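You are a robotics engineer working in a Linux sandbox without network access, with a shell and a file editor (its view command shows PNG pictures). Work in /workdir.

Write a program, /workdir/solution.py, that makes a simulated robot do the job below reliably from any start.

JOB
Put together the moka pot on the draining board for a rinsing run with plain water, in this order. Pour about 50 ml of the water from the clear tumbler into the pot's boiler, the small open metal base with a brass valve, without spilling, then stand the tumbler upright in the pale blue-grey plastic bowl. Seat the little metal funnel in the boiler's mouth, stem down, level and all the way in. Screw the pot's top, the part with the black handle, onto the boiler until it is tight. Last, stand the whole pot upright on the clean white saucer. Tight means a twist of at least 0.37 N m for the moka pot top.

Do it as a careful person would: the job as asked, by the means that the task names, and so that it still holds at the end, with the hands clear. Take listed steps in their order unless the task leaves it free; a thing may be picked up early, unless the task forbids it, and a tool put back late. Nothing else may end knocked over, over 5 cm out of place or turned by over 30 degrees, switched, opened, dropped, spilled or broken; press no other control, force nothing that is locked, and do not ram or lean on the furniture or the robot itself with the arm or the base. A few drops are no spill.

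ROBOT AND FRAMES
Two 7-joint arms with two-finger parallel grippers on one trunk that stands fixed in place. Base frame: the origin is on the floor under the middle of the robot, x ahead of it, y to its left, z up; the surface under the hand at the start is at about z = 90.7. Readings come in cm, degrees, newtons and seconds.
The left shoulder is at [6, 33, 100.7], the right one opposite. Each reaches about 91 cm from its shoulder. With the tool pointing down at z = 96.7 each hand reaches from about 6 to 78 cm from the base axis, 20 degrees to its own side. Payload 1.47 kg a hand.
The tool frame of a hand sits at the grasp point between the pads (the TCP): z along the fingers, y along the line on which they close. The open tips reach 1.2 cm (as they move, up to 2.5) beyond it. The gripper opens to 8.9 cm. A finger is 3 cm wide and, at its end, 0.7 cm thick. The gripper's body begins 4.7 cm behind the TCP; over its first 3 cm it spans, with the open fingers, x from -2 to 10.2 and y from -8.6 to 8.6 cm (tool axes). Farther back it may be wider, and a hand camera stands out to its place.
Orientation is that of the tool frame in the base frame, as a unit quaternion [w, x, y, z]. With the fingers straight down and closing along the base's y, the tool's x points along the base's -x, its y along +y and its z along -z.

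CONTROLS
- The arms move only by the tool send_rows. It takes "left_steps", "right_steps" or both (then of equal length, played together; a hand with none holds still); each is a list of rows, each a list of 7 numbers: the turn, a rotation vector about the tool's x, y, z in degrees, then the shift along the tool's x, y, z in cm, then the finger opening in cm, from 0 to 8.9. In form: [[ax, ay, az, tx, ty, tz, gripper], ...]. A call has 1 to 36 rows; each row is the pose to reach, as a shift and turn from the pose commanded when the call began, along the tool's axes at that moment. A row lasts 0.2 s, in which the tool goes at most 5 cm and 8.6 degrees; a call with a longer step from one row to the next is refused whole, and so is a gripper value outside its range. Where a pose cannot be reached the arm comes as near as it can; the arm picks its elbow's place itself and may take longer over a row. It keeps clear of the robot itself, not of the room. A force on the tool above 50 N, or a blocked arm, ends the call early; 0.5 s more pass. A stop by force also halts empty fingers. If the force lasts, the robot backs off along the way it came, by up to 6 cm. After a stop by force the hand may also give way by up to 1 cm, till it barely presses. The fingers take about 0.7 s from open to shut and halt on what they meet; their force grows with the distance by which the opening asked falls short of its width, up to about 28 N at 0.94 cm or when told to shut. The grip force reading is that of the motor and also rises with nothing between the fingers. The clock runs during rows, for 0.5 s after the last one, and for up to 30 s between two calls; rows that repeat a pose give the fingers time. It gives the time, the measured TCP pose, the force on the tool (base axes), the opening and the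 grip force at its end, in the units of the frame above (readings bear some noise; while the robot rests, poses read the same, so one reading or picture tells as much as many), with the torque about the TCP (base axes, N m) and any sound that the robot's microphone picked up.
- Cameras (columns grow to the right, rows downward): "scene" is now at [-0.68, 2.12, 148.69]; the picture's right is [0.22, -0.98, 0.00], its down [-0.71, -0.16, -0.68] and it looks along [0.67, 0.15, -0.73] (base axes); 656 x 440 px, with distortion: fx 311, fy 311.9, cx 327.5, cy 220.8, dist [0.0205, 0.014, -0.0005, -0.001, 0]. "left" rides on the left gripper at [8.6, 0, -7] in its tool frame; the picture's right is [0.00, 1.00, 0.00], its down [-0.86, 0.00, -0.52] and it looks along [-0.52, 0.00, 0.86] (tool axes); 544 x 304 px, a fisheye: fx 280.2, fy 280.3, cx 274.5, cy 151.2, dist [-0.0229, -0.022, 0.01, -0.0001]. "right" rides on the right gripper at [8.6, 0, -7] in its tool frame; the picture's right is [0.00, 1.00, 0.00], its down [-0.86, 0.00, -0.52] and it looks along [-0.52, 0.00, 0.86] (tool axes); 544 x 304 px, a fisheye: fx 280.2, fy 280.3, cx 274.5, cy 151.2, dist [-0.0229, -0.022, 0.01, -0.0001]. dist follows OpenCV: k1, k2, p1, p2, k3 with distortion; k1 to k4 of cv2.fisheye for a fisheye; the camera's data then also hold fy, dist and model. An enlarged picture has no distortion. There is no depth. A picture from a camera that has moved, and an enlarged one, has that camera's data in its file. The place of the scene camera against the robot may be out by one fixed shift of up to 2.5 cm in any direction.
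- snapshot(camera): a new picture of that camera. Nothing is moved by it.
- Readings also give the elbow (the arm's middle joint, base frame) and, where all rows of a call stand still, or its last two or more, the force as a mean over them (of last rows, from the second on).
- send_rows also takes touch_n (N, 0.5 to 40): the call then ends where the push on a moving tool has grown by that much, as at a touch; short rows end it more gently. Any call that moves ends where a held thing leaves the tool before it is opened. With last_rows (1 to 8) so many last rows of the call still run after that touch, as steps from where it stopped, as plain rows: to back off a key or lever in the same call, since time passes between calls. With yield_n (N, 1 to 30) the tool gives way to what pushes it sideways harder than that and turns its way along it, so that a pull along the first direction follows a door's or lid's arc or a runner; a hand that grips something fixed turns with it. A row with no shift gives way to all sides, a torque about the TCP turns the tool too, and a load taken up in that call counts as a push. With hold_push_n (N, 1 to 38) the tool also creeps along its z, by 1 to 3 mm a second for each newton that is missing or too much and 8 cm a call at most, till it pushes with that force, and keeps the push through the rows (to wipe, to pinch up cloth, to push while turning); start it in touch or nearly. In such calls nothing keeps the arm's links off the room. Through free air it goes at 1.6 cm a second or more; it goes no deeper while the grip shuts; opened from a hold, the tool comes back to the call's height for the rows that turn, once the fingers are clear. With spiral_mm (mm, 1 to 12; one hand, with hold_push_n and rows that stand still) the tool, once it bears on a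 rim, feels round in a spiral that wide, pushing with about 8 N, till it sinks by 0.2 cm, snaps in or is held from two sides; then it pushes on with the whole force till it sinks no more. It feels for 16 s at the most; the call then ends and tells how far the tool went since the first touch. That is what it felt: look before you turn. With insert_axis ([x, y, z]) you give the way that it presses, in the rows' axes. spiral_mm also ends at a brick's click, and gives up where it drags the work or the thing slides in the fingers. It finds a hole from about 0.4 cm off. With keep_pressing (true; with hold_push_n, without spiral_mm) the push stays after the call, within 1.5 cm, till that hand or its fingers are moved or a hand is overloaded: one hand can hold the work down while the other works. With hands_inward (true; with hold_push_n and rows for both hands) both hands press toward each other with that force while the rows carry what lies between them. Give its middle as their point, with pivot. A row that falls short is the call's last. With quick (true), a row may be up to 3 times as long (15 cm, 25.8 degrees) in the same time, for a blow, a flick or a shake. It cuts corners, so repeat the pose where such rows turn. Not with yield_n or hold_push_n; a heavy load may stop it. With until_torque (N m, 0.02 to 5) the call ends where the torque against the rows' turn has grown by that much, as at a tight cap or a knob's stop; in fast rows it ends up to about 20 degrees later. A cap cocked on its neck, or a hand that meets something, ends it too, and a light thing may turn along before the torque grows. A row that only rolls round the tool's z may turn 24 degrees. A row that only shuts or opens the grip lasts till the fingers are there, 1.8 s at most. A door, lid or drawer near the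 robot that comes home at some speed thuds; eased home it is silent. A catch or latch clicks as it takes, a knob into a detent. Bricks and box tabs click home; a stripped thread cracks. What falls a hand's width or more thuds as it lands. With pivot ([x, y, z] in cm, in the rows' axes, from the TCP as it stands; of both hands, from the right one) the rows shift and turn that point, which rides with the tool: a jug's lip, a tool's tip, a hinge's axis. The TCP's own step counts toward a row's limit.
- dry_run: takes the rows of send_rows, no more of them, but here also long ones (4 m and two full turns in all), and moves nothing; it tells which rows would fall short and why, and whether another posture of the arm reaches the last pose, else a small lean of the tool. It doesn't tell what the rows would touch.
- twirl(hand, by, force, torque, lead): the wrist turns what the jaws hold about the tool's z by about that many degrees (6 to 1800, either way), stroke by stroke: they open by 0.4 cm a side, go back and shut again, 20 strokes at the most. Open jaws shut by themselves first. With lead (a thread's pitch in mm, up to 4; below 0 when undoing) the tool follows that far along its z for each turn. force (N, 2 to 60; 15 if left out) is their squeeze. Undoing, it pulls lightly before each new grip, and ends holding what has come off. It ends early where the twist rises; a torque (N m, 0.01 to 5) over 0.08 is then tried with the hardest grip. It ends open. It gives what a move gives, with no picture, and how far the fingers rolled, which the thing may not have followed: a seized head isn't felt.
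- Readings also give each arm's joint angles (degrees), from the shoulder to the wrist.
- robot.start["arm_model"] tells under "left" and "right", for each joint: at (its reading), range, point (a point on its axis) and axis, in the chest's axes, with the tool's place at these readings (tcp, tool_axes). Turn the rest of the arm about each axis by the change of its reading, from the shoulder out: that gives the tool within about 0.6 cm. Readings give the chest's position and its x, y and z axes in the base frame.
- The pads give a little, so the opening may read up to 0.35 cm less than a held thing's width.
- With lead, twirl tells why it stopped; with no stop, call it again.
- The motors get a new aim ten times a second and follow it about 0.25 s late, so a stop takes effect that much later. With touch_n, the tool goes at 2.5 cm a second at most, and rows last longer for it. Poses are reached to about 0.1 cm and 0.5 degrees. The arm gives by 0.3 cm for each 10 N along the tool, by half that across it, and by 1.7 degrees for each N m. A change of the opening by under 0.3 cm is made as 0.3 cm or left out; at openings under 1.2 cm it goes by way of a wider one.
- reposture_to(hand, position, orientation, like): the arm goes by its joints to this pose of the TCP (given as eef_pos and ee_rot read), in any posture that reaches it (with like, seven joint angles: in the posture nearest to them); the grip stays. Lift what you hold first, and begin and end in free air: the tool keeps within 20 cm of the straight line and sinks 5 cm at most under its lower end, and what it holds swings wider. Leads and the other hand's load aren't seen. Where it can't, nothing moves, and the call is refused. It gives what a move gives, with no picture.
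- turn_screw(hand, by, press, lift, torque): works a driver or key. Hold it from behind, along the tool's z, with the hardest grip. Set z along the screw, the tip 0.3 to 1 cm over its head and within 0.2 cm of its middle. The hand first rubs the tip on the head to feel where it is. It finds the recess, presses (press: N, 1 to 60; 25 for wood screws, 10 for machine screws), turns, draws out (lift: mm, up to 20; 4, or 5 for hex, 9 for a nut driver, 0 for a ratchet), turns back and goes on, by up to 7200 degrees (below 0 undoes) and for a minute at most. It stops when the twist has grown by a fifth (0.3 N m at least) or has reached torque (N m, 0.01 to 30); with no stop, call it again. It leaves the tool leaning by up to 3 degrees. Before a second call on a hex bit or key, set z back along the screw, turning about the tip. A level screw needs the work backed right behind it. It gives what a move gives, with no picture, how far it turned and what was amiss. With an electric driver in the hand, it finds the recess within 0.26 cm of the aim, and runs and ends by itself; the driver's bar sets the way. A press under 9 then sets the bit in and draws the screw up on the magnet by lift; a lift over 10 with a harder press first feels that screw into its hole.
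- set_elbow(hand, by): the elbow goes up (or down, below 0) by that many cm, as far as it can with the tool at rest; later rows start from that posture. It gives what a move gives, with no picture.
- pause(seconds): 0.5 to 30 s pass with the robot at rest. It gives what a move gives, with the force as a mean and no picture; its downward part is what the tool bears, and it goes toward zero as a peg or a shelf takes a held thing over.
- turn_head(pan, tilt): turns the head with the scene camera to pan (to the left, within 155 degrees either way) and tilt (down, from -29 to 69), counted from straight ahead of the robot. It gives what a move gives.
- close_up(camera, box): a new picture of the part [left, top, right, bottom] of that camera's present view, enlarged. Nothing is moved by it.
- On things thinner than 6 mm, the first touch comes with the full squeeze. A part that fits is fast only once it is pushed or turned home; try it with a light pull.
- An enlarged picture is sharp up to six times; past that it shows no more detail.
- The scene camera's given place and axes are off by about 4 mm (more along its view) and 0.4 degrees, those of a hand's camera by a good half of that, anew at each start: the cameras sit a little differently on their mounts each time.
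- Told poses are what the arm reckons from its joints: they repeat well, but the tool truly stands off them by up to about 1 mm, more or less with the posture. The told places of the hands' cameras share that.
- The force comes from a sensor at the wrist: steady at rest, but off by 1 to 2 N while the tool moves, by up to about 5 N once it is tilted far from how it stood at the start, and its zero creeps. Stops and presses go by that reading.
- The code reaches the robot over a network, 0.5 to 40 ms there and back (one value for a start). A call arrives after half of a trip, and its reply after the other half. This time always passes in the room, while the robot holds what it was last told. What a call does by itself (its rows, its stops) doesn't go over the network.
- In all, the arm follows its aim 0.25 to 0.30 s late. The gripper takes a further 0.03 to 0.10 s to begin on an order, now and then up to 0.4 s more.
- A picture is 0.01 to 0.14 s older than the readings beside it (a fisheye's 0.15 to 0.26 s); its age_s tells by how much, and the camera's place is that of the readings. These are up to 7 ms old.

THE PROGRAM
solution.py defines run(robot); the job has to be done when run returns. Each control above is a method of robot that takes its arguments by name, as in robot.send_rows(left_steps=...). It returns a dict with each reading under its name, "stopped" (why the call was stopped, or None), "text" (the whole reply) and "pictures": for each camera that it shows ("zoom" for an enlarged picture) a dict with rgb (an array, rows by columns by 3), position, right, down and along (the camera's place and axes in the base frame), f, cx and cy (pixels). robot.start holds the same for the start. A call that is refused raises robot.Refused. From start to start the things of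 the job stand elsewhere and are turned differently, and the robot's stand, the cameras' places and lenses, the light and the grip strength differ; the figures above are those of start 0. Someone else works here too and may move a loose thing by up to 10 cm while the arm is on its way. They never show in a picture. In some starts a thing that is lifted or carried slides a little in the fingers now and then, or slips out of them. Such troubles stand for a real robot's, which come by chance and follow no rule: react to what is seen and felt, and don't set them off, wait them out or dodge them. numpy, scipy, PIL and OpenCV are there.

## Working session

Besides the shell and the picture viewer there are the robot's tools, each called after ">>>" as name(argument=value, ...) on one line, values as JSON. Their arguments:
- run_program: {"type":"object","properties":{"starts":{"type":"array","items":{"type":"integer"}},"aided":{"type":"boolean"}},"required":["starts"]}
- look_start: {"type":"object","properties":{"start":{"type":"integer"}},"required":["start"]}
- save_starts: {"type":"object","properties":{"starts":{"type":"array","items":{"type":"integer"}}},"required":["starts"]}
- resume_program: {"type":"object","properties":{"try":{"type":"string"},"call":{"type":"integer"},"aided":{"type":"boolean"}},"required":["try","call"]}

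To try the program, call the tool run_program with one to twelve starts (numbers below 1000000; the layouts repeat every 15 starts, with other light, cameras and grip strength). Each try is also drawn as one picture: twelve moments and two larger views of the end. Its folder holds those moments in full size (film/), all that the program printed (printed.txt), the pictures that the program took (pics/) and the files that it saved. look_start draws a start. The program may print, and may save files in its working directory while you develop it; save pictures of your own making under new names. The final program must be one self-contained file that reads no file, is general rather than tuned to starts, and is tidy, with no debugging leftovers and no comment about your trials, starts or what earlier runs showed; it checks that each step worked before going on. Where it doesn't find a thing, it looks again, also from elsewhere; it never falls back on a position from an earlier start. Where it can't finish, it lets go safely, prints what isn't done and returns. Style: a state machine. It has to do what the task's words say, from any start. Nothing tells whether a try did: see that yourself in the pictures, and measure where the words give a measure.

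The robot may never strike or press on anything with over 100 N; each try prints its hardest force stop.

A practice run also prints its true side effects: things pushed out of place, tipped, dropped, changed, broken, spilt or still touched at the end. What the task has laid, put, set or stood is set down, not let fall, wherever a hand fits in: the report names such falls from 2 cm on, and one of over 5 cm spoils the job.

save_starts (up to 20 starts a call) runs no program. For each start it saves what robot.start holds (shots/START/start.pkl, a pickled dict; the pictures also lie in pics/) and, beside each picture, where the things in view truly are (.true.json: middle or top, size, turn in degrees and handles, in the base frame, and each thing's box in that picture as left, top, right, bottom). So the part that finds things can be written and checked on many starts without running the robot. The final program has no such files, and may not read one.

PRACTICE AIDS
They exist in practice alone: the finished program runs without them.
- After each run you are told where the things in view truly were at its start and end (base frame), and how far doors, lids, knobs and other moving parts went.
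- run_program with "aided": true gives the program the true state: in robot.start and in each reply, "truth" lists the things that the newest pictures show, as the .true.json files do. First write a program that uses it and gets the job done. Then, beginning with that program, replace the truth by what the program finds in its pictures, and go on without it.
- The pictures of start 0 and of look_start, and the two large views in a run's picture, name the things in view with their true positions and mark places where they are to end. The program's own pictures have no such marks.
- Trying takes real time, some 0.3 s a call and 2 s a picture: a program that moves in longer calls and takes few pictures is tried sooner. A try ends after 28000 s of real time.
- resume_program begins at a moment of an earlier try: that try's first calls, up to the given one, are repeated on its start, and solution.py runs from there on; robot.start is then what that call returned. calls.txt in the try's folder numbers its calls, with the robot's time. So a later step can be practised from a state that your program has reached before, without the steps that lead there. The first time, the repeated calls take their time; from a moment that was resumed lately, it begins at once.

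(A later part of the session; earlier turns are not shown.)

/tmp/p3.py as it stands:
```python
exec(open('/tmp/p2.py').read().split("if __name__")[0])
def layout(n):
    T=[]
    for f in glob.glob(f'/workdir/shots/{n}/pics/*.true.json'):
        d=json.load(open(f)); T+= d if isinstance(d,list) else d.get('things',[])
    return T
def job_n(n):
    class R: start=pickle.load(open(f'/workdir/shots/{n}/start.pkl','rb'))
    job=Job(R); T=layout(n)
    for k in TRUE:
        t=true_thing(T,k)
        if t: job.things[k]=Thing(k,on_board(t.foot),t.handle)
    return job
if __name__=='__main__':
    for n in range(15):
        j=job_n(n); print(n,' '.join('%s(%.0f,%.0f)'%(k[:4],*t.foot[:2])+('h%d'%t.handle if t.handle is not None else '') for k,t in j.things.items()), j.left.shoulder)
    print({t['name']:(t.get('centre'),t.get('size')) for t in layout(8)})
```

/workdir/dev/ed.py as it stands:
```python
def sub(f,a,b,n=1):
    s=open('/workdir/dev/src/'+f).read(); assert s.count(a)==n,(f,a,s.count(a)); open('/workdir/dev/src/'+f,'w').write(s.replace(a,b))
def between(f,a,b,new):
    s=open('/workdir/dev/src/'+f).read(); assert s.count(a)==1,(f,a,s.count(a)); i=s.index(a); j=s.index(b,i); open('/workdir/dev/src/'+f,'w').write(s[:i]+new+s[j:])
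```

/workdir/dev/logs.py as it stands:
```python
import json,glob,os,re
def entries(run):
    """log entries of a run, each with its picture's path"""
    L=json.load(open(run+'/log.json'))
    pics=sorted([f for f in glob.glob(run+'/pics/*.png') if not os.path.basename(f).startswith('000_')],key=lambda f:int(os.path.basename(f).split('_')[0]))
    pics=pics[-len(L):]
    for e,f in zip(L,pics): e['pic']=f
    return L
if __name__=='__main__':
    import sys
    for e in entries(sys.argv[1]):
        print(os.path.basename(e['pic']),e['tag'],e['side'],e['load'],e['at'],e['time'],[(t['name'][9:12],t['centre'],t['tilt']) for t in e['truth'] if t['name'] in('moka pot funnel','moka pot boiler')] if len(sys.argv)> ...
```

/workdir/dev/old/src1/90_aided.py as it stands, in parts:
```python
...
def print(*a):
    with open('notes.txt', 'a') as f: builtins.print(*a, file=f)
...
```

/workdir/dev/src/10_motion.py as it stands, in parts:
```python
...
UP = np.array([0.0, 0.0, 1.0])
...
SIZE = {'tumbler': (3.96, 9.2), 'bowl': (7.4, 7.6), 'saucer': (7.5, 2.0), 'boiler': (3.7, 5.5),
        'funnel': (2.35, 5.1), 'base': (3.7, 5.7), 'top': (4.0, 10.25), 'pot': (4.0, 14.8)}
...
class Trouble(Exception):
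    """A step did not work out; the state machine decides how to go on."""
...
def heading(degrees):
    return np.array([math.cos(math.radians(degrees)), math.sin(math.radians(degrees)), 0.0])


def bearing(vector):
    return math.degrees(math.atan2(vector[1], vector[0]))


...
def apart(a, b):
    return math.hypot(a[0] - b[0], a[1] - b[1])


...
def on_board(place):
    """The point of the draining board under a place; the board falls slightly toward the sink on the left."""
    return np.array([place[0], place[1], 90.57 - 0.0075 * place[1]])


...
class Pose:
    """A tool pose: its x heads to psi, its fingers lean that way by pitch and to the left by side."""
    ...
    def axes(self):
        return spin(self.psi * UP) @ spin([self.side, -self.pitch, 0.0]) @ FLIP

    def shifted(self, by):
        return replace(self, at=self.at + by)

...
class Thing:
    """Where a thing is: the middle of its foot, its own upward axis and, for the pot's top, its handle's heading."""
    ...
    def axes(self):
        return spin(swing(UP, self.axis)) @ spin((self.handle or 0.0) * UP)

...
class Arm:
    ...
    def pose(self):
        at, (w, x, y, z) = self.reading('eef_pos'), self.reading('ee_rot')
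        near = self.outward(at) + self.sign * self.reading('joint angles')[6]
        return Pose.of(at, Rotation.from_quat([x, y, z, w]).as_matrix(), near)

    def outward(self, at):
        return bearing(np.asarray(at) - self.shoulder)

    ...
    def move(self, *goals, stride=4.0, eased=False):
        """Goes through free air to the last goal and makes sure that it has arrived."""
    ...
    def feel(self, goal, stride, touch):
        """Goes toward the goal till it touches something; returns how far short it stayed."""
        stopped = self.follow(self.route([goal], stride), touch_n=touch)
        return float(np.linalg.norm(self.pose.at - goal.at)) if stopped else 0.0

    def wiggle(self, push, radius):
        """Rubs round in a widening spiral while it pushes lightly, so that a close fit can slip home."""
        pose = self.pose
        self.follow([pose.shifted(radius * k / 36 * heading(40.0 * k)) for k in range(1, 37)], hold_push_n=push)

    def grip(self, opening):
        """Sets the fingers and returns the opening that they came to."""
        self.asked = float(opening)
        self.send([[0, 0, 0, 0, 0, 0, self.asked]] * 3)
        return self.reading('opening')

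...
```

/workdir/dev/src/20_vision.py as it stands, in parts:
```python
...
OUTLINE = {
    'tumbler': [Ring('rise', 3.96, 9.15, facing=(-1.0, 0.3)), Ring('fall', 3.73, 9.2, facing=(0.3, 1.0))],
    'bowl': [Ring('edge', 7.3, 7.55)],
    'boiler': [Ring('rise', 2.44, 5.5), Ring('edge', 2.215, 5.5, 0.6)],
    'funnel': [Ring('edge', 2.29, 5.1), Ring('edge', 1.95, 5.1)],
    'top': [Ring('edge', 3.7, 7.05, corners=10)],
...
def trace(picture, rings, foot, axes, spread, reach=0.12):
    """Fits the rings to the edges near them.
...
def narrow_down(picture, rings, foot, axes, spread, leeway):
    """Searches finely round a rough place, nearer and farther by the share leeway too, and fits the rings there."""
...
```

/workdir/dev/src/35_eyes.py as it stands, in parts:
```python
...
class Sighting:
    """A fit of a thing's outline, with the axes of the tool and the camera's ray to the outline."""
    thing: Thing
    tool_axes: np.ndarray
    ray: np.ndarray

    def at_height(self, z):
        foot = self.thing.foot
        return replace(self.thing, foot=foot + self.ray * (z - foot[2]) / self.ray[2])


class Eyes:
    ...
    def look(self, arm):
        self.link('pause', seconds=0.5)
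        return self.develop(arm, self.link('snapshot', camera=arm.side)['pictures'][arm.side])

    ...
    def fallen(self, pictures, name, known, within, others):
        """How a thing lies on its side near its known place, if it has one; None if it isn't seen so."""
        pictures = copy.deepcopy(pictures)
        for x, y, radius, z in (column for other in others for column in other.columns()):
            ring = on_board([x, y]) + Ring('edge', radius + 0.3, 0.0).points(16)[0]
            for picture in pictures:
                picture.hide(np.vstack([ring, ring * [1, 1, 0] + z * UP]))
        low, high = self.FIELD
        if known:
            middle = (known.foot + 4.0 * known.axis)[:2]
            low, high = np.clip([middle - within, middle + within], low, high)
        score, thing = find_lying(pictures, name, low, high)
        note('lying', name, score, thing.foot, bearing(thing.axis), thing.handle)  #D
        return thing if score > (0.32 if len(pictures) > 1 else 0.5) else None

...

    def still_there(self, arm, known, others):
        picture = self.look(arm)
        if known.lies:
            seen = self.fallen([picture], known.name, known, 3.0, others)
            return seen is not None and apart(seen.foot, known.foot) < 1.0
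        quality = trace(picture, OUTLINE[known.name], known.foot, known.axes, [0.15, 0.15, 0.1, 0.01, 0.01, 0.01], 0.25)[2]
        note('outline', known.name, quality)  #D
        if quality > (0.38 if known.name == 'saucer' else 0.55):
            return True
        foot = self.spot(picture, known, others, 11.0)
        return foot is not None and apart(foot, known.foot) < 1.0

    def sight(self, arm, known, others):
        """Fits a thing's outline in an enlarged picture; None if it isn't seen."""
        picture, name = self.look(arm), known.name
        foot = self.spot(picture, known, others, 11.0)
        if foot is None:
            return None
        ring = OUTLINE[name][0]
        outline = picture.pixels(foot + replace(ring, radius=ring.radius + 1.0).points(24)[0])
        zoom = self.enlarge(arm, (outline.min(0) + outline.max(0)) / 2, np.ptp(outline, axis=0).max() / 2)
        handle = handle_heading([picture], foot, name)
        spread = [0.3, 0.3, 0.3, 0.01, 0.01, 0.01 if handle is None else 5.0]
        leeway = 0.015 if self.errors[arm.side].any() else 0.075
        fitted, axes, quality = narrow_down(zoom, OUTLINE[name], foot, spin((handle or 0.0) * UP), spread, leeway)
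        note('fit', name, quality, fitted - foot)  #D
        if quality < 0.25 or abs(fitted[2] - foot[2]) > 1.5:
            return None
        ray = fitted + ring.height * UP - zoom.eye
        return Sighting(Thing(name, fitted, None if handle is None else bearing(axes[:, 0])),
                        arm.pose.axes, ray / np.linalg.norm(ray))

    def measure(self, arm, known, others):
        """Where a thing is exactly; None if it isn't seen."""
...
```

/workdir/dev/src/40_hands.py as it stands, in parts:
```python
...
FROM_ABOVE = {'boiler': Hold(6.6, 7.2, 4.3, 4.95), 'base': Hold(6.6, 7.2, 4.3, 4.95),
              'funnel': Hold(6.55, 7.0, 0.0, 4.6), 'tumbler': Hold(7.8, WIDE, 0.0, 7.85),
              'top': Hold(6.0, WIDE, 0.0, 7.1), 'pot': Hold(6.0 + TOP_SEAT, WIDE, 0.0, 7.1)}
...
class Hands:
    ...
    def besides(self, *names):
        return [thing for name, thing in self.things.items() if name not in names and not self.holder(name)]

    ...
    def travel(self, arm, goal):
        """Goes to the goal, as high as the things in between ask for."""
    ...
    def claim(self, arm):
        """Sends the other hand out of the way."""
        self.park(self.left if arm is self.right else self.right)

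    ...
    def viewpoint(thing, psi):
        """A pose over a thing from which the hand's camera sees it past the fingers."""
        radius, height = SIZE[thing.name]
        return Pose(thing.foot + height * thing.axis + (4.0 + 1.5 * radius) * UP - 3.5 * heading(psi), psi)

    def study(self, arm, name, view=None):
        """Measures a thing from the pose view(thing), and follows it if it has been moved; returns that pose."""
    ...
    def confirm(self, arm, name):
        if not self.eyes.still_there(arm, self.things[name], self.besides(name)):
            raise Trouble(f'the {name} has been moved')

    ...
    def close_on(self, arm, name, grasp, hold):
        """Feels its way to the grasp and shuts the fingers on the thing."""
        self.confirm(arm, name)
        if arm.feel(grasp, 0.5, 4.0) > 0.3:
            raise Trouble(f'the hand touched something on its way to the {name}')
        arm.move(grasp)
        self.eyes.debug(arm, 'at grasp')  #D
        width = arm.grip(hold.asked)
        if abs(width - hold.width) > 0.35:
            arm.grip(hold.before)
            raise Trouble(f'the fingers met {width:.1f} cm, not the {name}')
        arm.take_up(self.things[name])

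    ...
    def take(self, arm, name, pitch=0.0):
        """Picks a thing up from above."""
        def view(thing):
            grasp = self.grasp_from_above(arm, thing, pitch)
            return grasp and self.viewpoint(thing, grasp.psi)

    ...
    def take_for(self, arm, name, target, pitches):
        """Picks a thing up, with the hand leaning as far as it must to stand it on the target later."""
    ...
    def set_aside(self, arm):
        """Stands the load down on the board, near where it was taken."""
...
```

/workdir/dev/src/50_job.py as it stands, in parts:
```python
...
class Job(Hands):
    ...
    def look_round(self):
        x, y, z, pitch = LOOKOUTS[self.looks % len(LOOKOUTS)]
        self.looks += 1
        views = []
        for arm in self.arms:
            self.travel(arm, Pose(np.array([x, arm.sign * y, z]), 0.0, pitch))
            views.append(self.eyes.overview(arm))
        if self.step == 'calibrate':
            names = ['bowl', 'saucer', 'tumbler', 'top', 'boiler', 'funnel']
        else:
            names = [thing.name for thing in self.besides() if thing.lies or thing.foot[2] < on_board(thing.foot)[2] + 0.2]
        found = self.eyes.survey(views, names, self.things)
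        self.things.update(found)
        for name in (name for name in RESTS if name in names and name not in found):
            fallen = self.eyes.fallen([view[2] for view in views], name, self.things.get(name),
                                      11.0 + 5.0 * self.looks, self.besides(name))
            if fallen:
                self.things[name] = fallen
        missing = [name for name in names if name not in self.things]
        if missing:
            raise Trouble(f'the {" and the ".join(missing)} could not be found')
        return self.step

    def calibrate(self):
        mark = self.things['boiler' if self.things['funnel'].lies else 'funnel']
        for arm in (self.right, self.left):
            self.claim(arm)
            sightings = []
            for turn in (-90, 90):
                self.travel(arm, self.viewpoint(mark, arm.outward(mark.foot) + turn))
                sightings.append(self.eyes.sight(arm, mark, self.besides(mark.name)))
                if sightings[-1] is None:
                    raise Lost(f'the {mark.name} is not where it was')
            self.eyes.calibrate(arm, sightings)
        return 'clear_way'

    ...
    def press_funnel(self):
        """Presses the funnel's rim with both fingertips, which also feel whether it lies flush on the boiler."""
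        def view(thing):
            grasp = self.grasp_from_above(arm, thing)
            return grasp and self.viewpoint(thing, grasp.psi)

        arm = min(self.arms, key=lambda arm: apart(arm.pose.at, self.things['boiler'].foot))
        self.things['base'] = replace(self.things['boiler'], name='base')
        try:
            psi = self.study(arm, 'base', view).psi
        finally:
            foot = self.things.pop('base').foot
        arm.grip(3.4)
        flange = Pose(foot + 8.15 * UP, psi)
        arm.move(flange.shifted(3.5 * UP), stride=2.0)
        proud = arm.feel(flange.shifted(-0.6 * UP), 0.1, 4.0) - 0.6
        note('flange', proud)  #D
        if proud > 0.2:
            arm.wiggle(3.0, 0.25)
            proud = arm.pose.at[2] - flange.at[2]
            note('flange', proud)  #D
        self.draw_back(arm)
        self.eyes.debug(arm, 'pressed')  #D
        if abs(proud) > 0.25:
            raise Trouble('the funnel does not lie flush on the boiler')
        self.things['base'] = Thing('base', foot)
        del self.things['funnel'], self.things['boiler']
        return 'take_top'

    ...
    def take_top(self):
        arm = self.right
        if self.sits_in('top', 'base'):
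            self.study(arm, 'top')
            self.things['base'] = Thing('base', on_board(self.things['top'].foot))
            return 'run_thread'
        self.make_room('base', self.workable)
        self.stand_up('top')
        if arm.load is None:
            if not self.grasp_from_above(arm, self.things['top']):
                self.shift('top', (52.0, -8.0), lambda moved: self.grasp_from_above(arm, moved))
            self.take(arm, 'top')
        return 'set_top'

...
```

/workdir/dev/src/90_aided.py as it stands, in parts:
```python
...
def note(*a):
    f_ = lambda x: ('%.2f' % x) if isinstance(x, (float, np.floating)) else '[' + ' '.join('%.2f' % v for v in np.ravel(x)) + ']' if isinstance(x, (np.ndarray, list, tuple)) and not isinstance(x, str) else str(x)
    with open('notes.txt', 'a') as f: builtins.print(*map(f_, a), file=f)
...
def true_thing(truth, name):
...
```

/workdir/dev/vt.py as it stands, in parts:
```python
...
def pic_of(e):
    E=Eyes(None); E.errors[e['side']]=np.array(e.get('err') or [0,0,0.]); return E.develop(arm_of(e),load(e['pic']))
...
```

```bash
cd /workdir/dev; cat vt.py; cat /tmp/v3.py; ls /workdir/runs | tr '\n' ' '; grep -h "^flange" /workdir/runs/0[23]*/notes.txt | awk '{print $2}' | sort -n | tr '\n' ' '; grep -h "^fit base" /workdir/runs/0[23]*/notes.txt | awk '{print $3}' | sort -n | tr '\n' ' '; df -h /workdir | tail -1
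```

```text
import sys,json,glob,os,time
sys.path.insert(0,'/workdir/dev')
from logs import entries
from PIL import Image
src=''.join(open('/workdir/dev/src/'+f).read() for f in ('10_motion.py','20_vision.py','30_water.py','35_eyes.py','40_hands.py','50_job.py','90_aided.py'))
exec(src)
def note(*a): pass
def load(f):
    p=json.load(open(f.replace('.png','.json'))); p['rgb']=np.array(Image.open(f).convert('RGB')); return p
def pose_of(e): return Pose.of(e['at'],Rotation.from_quat(np.roll(e['rot'],-1)).as_matrix(),0)
def arm_of(e): return type('A',(),dict(pose=pose_of(e),side=e['side'],reading=lambda k:e['opening'],load=e.get('load') and isinstance(e['load'],list) and Load(e['load'][0],np.array(e['load'][1]),np.array(e['load'][2]),e['opening'],e['load'][3])))
def pic_of(e):
    E=Eyes(None); E.errors[e['side']]=np.array(e.get('err') or [0,0,0.]); return E.develop(arm_of(e),load(e['pic']))
def draw(pic,rings,foot,axes,img=None,col=(0,255,0)):
    if img is None: img=np.ascontiguousarray(np.clip(pic.rgb-8,0,255).astype(np.uint8))
    for r in rings:
        for u,v in pic.pixels(foot+r.points(60)[0]@axes.T):
            if abs(u)<2000 and abs(v)<2000: cv2.circle(img,(int(round(u)),int(round(v))),1,col,-1)
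    return img
np.set_printoptions(precision=2,suppress=True,linewidth=200)
def peaks(scores, low, cell, count):
    scores, found, gap = scores.copy(), [], round(2.0 / cell)
    for _ in range(count):
        i, j = np.unravel_index(scores.argmax(), scores.shape)
        found.append((float(scores[i, j]), np.asarray(low) + cell * np.array([i, j])))
        scores[max(0, i - gap):i + gap + 1, max(0, j - gap):j + gap + 1] = -1
    return found
exec(open('/workdir/dev/vt.py').read())
ims=[]
for run,tag,k in (('036_start18','measure funnel',1),('036_start18','confirm funnel',1),('036_start20','confirm funnel',2),('036_start20','measure top',1),('036_start27','measure top',2),('036_start27','confirm top',1),('036_start44','survey',8+1),('036_start44','survey',8+5)):
    E=[e for e in entries('/workdir/runs/'+run) if e['tag']==tag and (tag=='survey' or e['kind']=='snapshot')]
    e=E[min(k,len(E)-1)]; print(run,tag,e['pic'][-14:],[(t['centre'],t['tilt']) for t in e['truth'] or [] if t['name'] in ('moka pot top','moka pot funnel')])
    ims.append(np.array(Image.open(e['pic']).convert('RGB')))
Image.fromarray(np.vstack([np.hstack(ims[i:i+2]) for i in range(0,8,2)])).save('/tmp/o.png')
002_start0 003_start0 004_start0 005_start0 006_start0 007_start0 008_start0 009_start0 010_start0 011_start0 012_start0 013_start0 014_start0 015_start0 016_start0 017_start0 018_start0 019_start0 020_start16 020_start17 020_start18 020_start19 020_start20 020_start21 020_start22 020_start23 020_start24 020_start25 020_start26 020_start27 021_start31 021_start32 021_start33 021_start34 021_start35 021_start36 021_start38 021_start39 021_start40 021_start42 021_start43 021_start44 022_start45 023_start45 024_start46 024_start47 024_start48 024_start49 024_start50 024_start51 024_start52 024_start53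 024_start54 024_start55 024_start58 024_start59 025_start49 025_start58 026_start60 026_start61 026_start62 026_start63 026_start64 026_start65 026_start66 026_start67 026_start68 026_start69 026_start70 026_start71 027_start70 028_start65 029_start62 030_start68 030_start69 030_start70 030_start72 030_start73 030_start74 031_start18 031_start20 031_start22 031_start26 031_start27 031_start42 032_start18 032_start22 032_start26 032_start42 033_start42 034_start42 035_start42 036_start18 036_start20 036_start27 036_start44 -0.11 -0.10 -0.06 -0.05 -0.05 -0.04 -0.03 -0.03 -0.02 -0.01 -0.01 -0.01 [-0.00 [-0.01 [-0.01 [-0.02 [-0.02 [0.01 [0.02 [0.03 [0.04 [0.04 [0.08 0.03 0.03 0.04 0.07 0.08 1.26 0.25 0.30 0.32 0.88 0.89 0.89 0.90 0.90 0.90 0.91 0.92 0.92 0.93 0.94 0.95 0.95 0.95 0.95 0.95 0.96 0.96 0.96 0.96 0.96 0.96 0.96 0.97 0.97 0.97 0.97 0.97 0.97 0.97 0.97 0.97 0.97 0.97 0.97 0.97 0.97 0.97 0.97 0.97 0.97 0.98 0.98 0.98 0.98 0.98 0.98 0.98 0.98 0.99 0.99 0.99 1.00 1.00 /dev/vda        252G  3.3G   78G   5% /
```

```bash
cd /workdir/dev; cat logs.py; cat > /tmp/b1.py <<'E'
exec(open('/workdir/dev/vt.py').read())
ims={'boiler':[], 'base':[]}
for run in sorted(glob.glob('/workdir/runs/026_*')+glob.glob('/workdir/runs/030_*')):
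    E=entries(run); out=[]
    for i,e in enumerate(E):
        if e['kind']=='close_up' and e['tag'] in ('sight boiler','sight base'):
            s=E[i-1]; t=true_thing(s['truth'],'boiler')
            if t is None: continue
            e['err']=e.get('err'); z=pic_of(e)
            q=narrow_down(z,OUTLINE['base'],t.foot,np.eye(3),[.3,.3,.3,.01,.01,.01],.015)[2]
            n=e['tag'][6:]
            out.append('%s %.2f'%(n[:2],q))
            if len(ims[n])<8 and len(out)<4: ims[n].append(cv2.resize(np.array(Image.open(e['pic']).convert('RGB')),(200,200)))
    print(run[-10:],*out)
Image.fromarray(np.vstack([np.hstack(v) for v in ims.values()])).save('/tmp/o.png')
E
python3 /tmp/b1.py
```

```text
import json,glob,os,re
def entries(run):
    """log entries of a run, each with its picture's path"""
    L=json.load(open(run+'/log.json'))
    pics=sorted([f for f in glob.glob(run+'/pics/*.png') if not os.path.basename(f).startswith('000_')],key=lambda f:int(os.path.basename(f).split('_')[0]))
    pics=pics[-len(L):]
    for e,f in zip(L,pics): e['pic']=f
    return L
if __name__=='__main__':
    import sys
    for e in entries(sys.argv[1]):
        print(os.path.basename(e['pic']),e['tag'],e['side'],e['load'],e['at'],e['time'],[(t['name'][9:12],t['centre'],t['tilt']) for t in e['truth'] if t['name'] in('moka pot funnel','moka pot boiler')] if len(sys.argv)>2 else '')
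26_start60 bo 0.34 bo 0.26 ba 0.97 ba 0.98
26_start61 bo 0.32 bo 0.28 ba 0.97 ba 0.97
26_start62 bo 0.34 bo 0.34 bo 0.30 ba 0.30
26_start63 bo 0.36 bo 0.26 ba 0.91 ba 0.97
26_start64 bo 0.26 bo 0.28 ba 0.89 ba 0.96
26_start65 bo 0.28 bo 0.33 bo 0.30 ba 0.97 ba 1.00
26_start66 bo 0.34 bo 0.30 ba 0.98 ba 0.96
26_start67 bo 0.28 bo 0.27 ba 0.98 ba 0.97
26_start68 bo 0.32 bo 0.30 ba 0.95 ba 0.88
26_start69 bo 0.38 bo 0.32
26_start70 bo 0.28 bo 0.28 ba 0.95 ba 0.92
26_start71 bo 0.29 bo 0.27 ba 0.96 ba 0.97
30_start68 bo 0.34 bo 0.27 bo 0.32 bo 0.33 bo 0.29 bo 0.28
30_start69 bo 0.36 bo 0.34 bo 0.25 bo 0.30 ba 0.98 ba 0.97
30_start70
30_start72 bo 0.37 bo 0.35 ba 0.89 ba 0.97
30_start73 bo 0.30 bo 0.35 ba 0.97 ba 0.93
30_start74 bo 0.24 bo 0.28 bo 0.30 ba 0.97 ba 0.98
```

```bash
cd /workdir/dev; cp -r src src_v7; cat > /tmp/e1.py <<'E'
exec(open('/workdir/dev/ed.py').read())
sub('35_eyes.py','''        if known.lies:
            seen = self.fallen([picture], known.name, known, 3.0, others)
            return seen is not None and apart(seen.foot, known.foot) < 1.0
''','')
sub('35_eyes.py','(0.32 if len(pictures) > 1 else 0.5)','(0.32 if len(pictures) > 1 else 0.55)')
sub('35_eyes.py','''    def still_there(self, arm, known, others):
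        picture = self.look(arm)
        quality = trace(picture, OUTLINE[known.name], known.foot, known.axes, [0.15, 0.15, 0.1, 0.01, 0.01, 0.01], 0.25)[2]
''','''    def still_there(self, arm, known, others):
        picture, spread = self.look(arm), [0.15, 0.15, 0.1, 0.01, 0.01, 0.01]
        quality = trace(picture, OUTLINE[known.name], known.foot, known.axes, spread, 0.25)[2]
''')
sub('35_eyes.py','''    """A fit of a thing's outline, with the axes of the tool and the camera's ray to the outline."""
    thing: Thing
''','''    """A fit of a thing's outline, how good it is, the axes of the tool and the camera's ray to the outline."""
    thing: Thing
    quality: float
''')
sub('35_eyes.py','''        return Sighting(Thing(name, fitted, None if handle is None else bearing(axes[:, 0])),
                        arm.pose.axes, ray / np.linalg.norm(ray))''','''        return Sighting(Thing(name, fitted, None if handle is None else bearing(axes[:, 0])), quality,
                        arm.pose.axes, ray / np.linalg.norm(ray))''')
sub('40_hands.py','''        radius, height = SIZE[thing.name]
        return Pose(thing.foot + height''','''        radius, height = SIZE[thing.name]
        if thing.lies:
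            return Pose(on_board(thing.foot + 0.6 * height * thing.axis) + (8.0 + 2 * radius) * UP - 3.5 * heading(psi), psi, 22.0)
        return Pose(thing.foot + height''')
sub('40_hands.py','''        self.confirm(arm, name)
        if arm.feel(grasp''','''        if not self.things[name].lies:
            self.confirm(arm, name)
        if arm.feel(grasp''')
between('50_job.py','''            fallen = self.eyes.fallen(''','''        missing =''','''            self.find_fallen(name, [view[2] for view in views])
''')
sub('50_job.py','''    def calibrate(self):''','''    def find_fallen(self, name, pictures):
        """Looks for a thing on its side, and takes a close look at what seems to be it."""
        seen = self.eyes.fallen(pictures, name, self.things.get(name), 11.0 + 5.0 * self.looks, self.besides(name))
        if seen:
            arm = self.left if seen.foot[1] > 0 else self.right
            self.claim(arm)
            self.travel(arm, self.viewpoint(seen, arm.outward(seen.foot)))
            seen = self.eyes.measure(arm, seen, self.besides(name))
        if seen:
            self.things[name] = seen

    def calibrate(self):''')
between('50_job.py','''        self.things['base'] = replace(self.things['boiler'], name='base')''','''        self.things['base'] = Thing('base', foot)
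        del self''','''        self.things['funnel'] = Thing('funnel', self.things['boiler'].foot)
        self.things['base'] = Thing('base', self.things['boiler'].foot)
        try:
            above = self.study(arm, 'base', view)
        finally:
            base = self.things.pop('base')
        arm.grip(3.4)
        flange = Pose(base.foot + 8.15 * UP, above.psi)
        arm.move(flange.shifted(3.5 * UP), stride=2.0)
        proud = arm.feel(flange.shifted(-0.6 * UP), 0.1, 4.0) - 0.6
        note('flange', proud)  #D
        if proud > 0.2:
            arm.wiggle(3.0, 0.25)
            proud = arm.pose.at[2] - flange.at[2]
            note('flange', proud)  #D
        arm.move(flange.shifted(3.5 * UP), stride=2.0)
        arm.grip(FROM_ABOVE['base'].before)
        arm.move(above, stride=2.0)
        seen = self.eyes.sight(arm, base, self.besides('boiler', 'funnel'))
        if abs(proud) > 0.25 or seen is None or seen.quality < 0.6:
            raise Trouble('the funnel does not lie flush in the boiler')
''')
sub('50_job.py','''        self.things['base'] = Thing('base', foot)
        del self''','''        self.things['base'] = base
        del self''')
sub('50_job.py','''        arm = self.right
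        if arm.load is None:
            self.take(arm, 'pot')
        psi = self.study(arm, 'saucer', view).psi''','''        arm = self.right
        if arm.load and view(self.things['saucer']) is None:
            self.set_aside(arm)
        if arm.load is None:
            self.take_for(arm, 'pot', 'saucer', (0.0, 12.0, 24.0))
        psi = self.study(arm, 'saucer', view).psi''')
E
python3 /tmp/e1.py; bash mk.sh; cat /tmp/p4.py /tmp/plan_steps.py
```

```text
exec(open('/tmp/p3.py').read().split("if __name__=='__main__':\n    for n")[0])
import re, collections
# true layouts from the runs' first survey notes
def layouts():
    L={}
    for r in sorted(glob.glob('/workdir/runs/02[6]_*')+glob.glob('/workdir/runs/030_*')):
        n=int(r.split('start')[1])%15; d={}
        for l in open(r+'/notes.txt'):
            m=re.match(r'survey (\w+) \S+ \[(\S+) (\S+)\]',l)
            if m and m[1] not in d and m[1] in TRUE: d[m[1]]=(float(m[2]),float(m[3]))
        L[n]=d
    return L
class R: start=pickle.load(open('/workdir/shots/0/start.pkl','rb'))
def make(d,handle=-90):
    job=Job(R)
    job.things={k:Thing(k,on_board(p),handle if k=='top' else None) for k,p in d.items()}
    job.log=[]
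    def take(arm,name,pitch=0.):
        g=job.grasp_from_above(arm,job.things[name],pitch)
        if g is None: raise Trouble('no grasp '+name)
        arm.load=Load.of(job.things[name],g,FROM_ABOVE[name].width); job.log.append(name+'/'+arm.side[0])
    def put(arm,foot):
        n=arm.load.name; arm.load=None; job.things[n]=replace(job.things[n],foot=foot); job.log.append('(%d,%d)'%tuple(foot[:2]))
    job.take,job.put=take,put
    job.claim=lambda arm:None; job.study=lambda *a:None
    return job
def plan_all(job):
    L,Rr=job.left,job.right; T=job.things
    exec(open('/tmp/plan_steps.py').read())
def randoms(L,count,seed):
    rng=np.random.default_rng(seed); out=[]
    while len(out)<count:
        base=L[rng.integers(15)]; d={}
        for k in base:
            p=np.array(L[rng.integers(15)][k] if rng.random()<.5 else base[k])+rng.normal(size=2)*2
            d[k]=(max(p[0],36),p[1])
        ks=list(d)
        if all(apart(d[a],d[b])>SIZE[a][0]+SIZE[b][0]+3 for i,a in enumerate(ks) for b in ks[:i]): out.append(d)
    return out
if __name__=='__main__':
    L=layouts(); print(sorted(L))
    for n in sorted(L):
        job=make(L[n]); t=time.time()
        try: plan_all(job); r='ok'
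        except Trouble as e: r=str(e)
        print(n,L[n]['bowl'],r,job.log,'%.1fs'%(time.time()-t))
    C=collections.Counter()
    for i,d in enumerate(randoms(L,int(sys.argv[1]),1)):
        job=make(d); t=time.time()
        try: plan_all(job); r='ok'
        except Trouble as e: r=str(e); print(i,r,{k[:4]:(round(v[0]),round(v[1])) for k,v in d.items()},job.log,'%.1fs'%(time.time()-t))
        C[r]+=1
    print(C)
job.make_room('boiler', job.pourable)
if job.grasp_from_side(T['tumbler']) is None: job.shift('tumbler', (45.0, 25.0), lambda moved,job=job: job.grasp_from_side(moved, 1.5))
g=job.grasp_from_side(T['tumbler']); L.load=Load.of(T['tumbler'],g,7.45)
if job.pouring_heading(L.load,T['boiler'],46,78) is None: raise Trouble('no pour')
job.set_aside(L); job.log.pop()
job.take_for(L,'tumbler','bowl',(15.,25.,35.,0.)); job.log.pop()
if job.placement(L,L.load,T['bowl'].foot+.3*UP,'bowl') is None: raise Trouble('no bowl')
L.load=None; T['tumbler']=Thing('tumbler',T['bowl'].foot+.3*UP)
A=[a for a,ok in ((Rr,job.grasp_from_above(Rr,T['funnel'])),(L,job.grasp_from_above(L,T['funnel']))) if ok]
if not A: raise Trouble('no funnel')
job.take(A[0],'funnel'); job.log.pop()
if job.placement(A[0],A[0].load,T['boiler'].foot+.6*UP,'boiler') is None: raise Trouble('no seat')
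A[0].load=None; T['base']=Thing('base',T.pop('boiler').foot); del T['funnel']
if not job.grasp_from_above(Rr,T['top']): job.shift('top', (52.0, -8.0), lambda moved,job=job,Rr=Rr: job.grasp_from_above(Rr, moved))
job.take(Rr,'top'); job.log.pop(); Rr.load=None
T['pot']=Thing('pot',T.pop('base').foot,-90.); del T['top']
job.take_for(Rr,'pot','saucer',(0.,12.,24.)); job.log.pop()
```

```bash
cd /workdir/dev; timeout 500 python3 /tmp/p4.py 0 2>&1 | cut -c1-150
```

```text
[0, 1, 2, 3, 4, 5, 6, 7, 8, 9, 10, 11, 12, 13, 14]
0 (70.48, 24.64) ok [] 0.2s
1 (66.7, 37.94) ok ['top/r', '(50,0)'] 0.3s
2 (69.36, 32.9) ok ['boiler/l', '(42,5)'] 0.4s
3 (68.1, 25.76) ok [] 0.2s
4 (55.5, 9.8) ok [] 0.2s
5 (68.66, 21.42) ok [] 0.2s
6 (67.26, 8.68) ok [] 0.2s
7 (64.6, 29.12) ok [] 0.2s
8 (61.24, 27.16) ok ['tumbler/l', '(38,30)'] 0.2s
9 (76.78, 28.42) ok ['boiler/l', '(47,-2)', 'top/l', '(52,-15)'] 0.4s
10 (68.1, 8.96) ok [] 0.2s
11 (71.74, 21.14) ok [] 0.2s
12 (69.92, 30.66) ok [] 0.2s
13 (61.38, 25.76) ok [] 0.2s
14 (75.8, 26.88) ok ['boiler/l', '(45,0)'] 0.4s
Counter()
```

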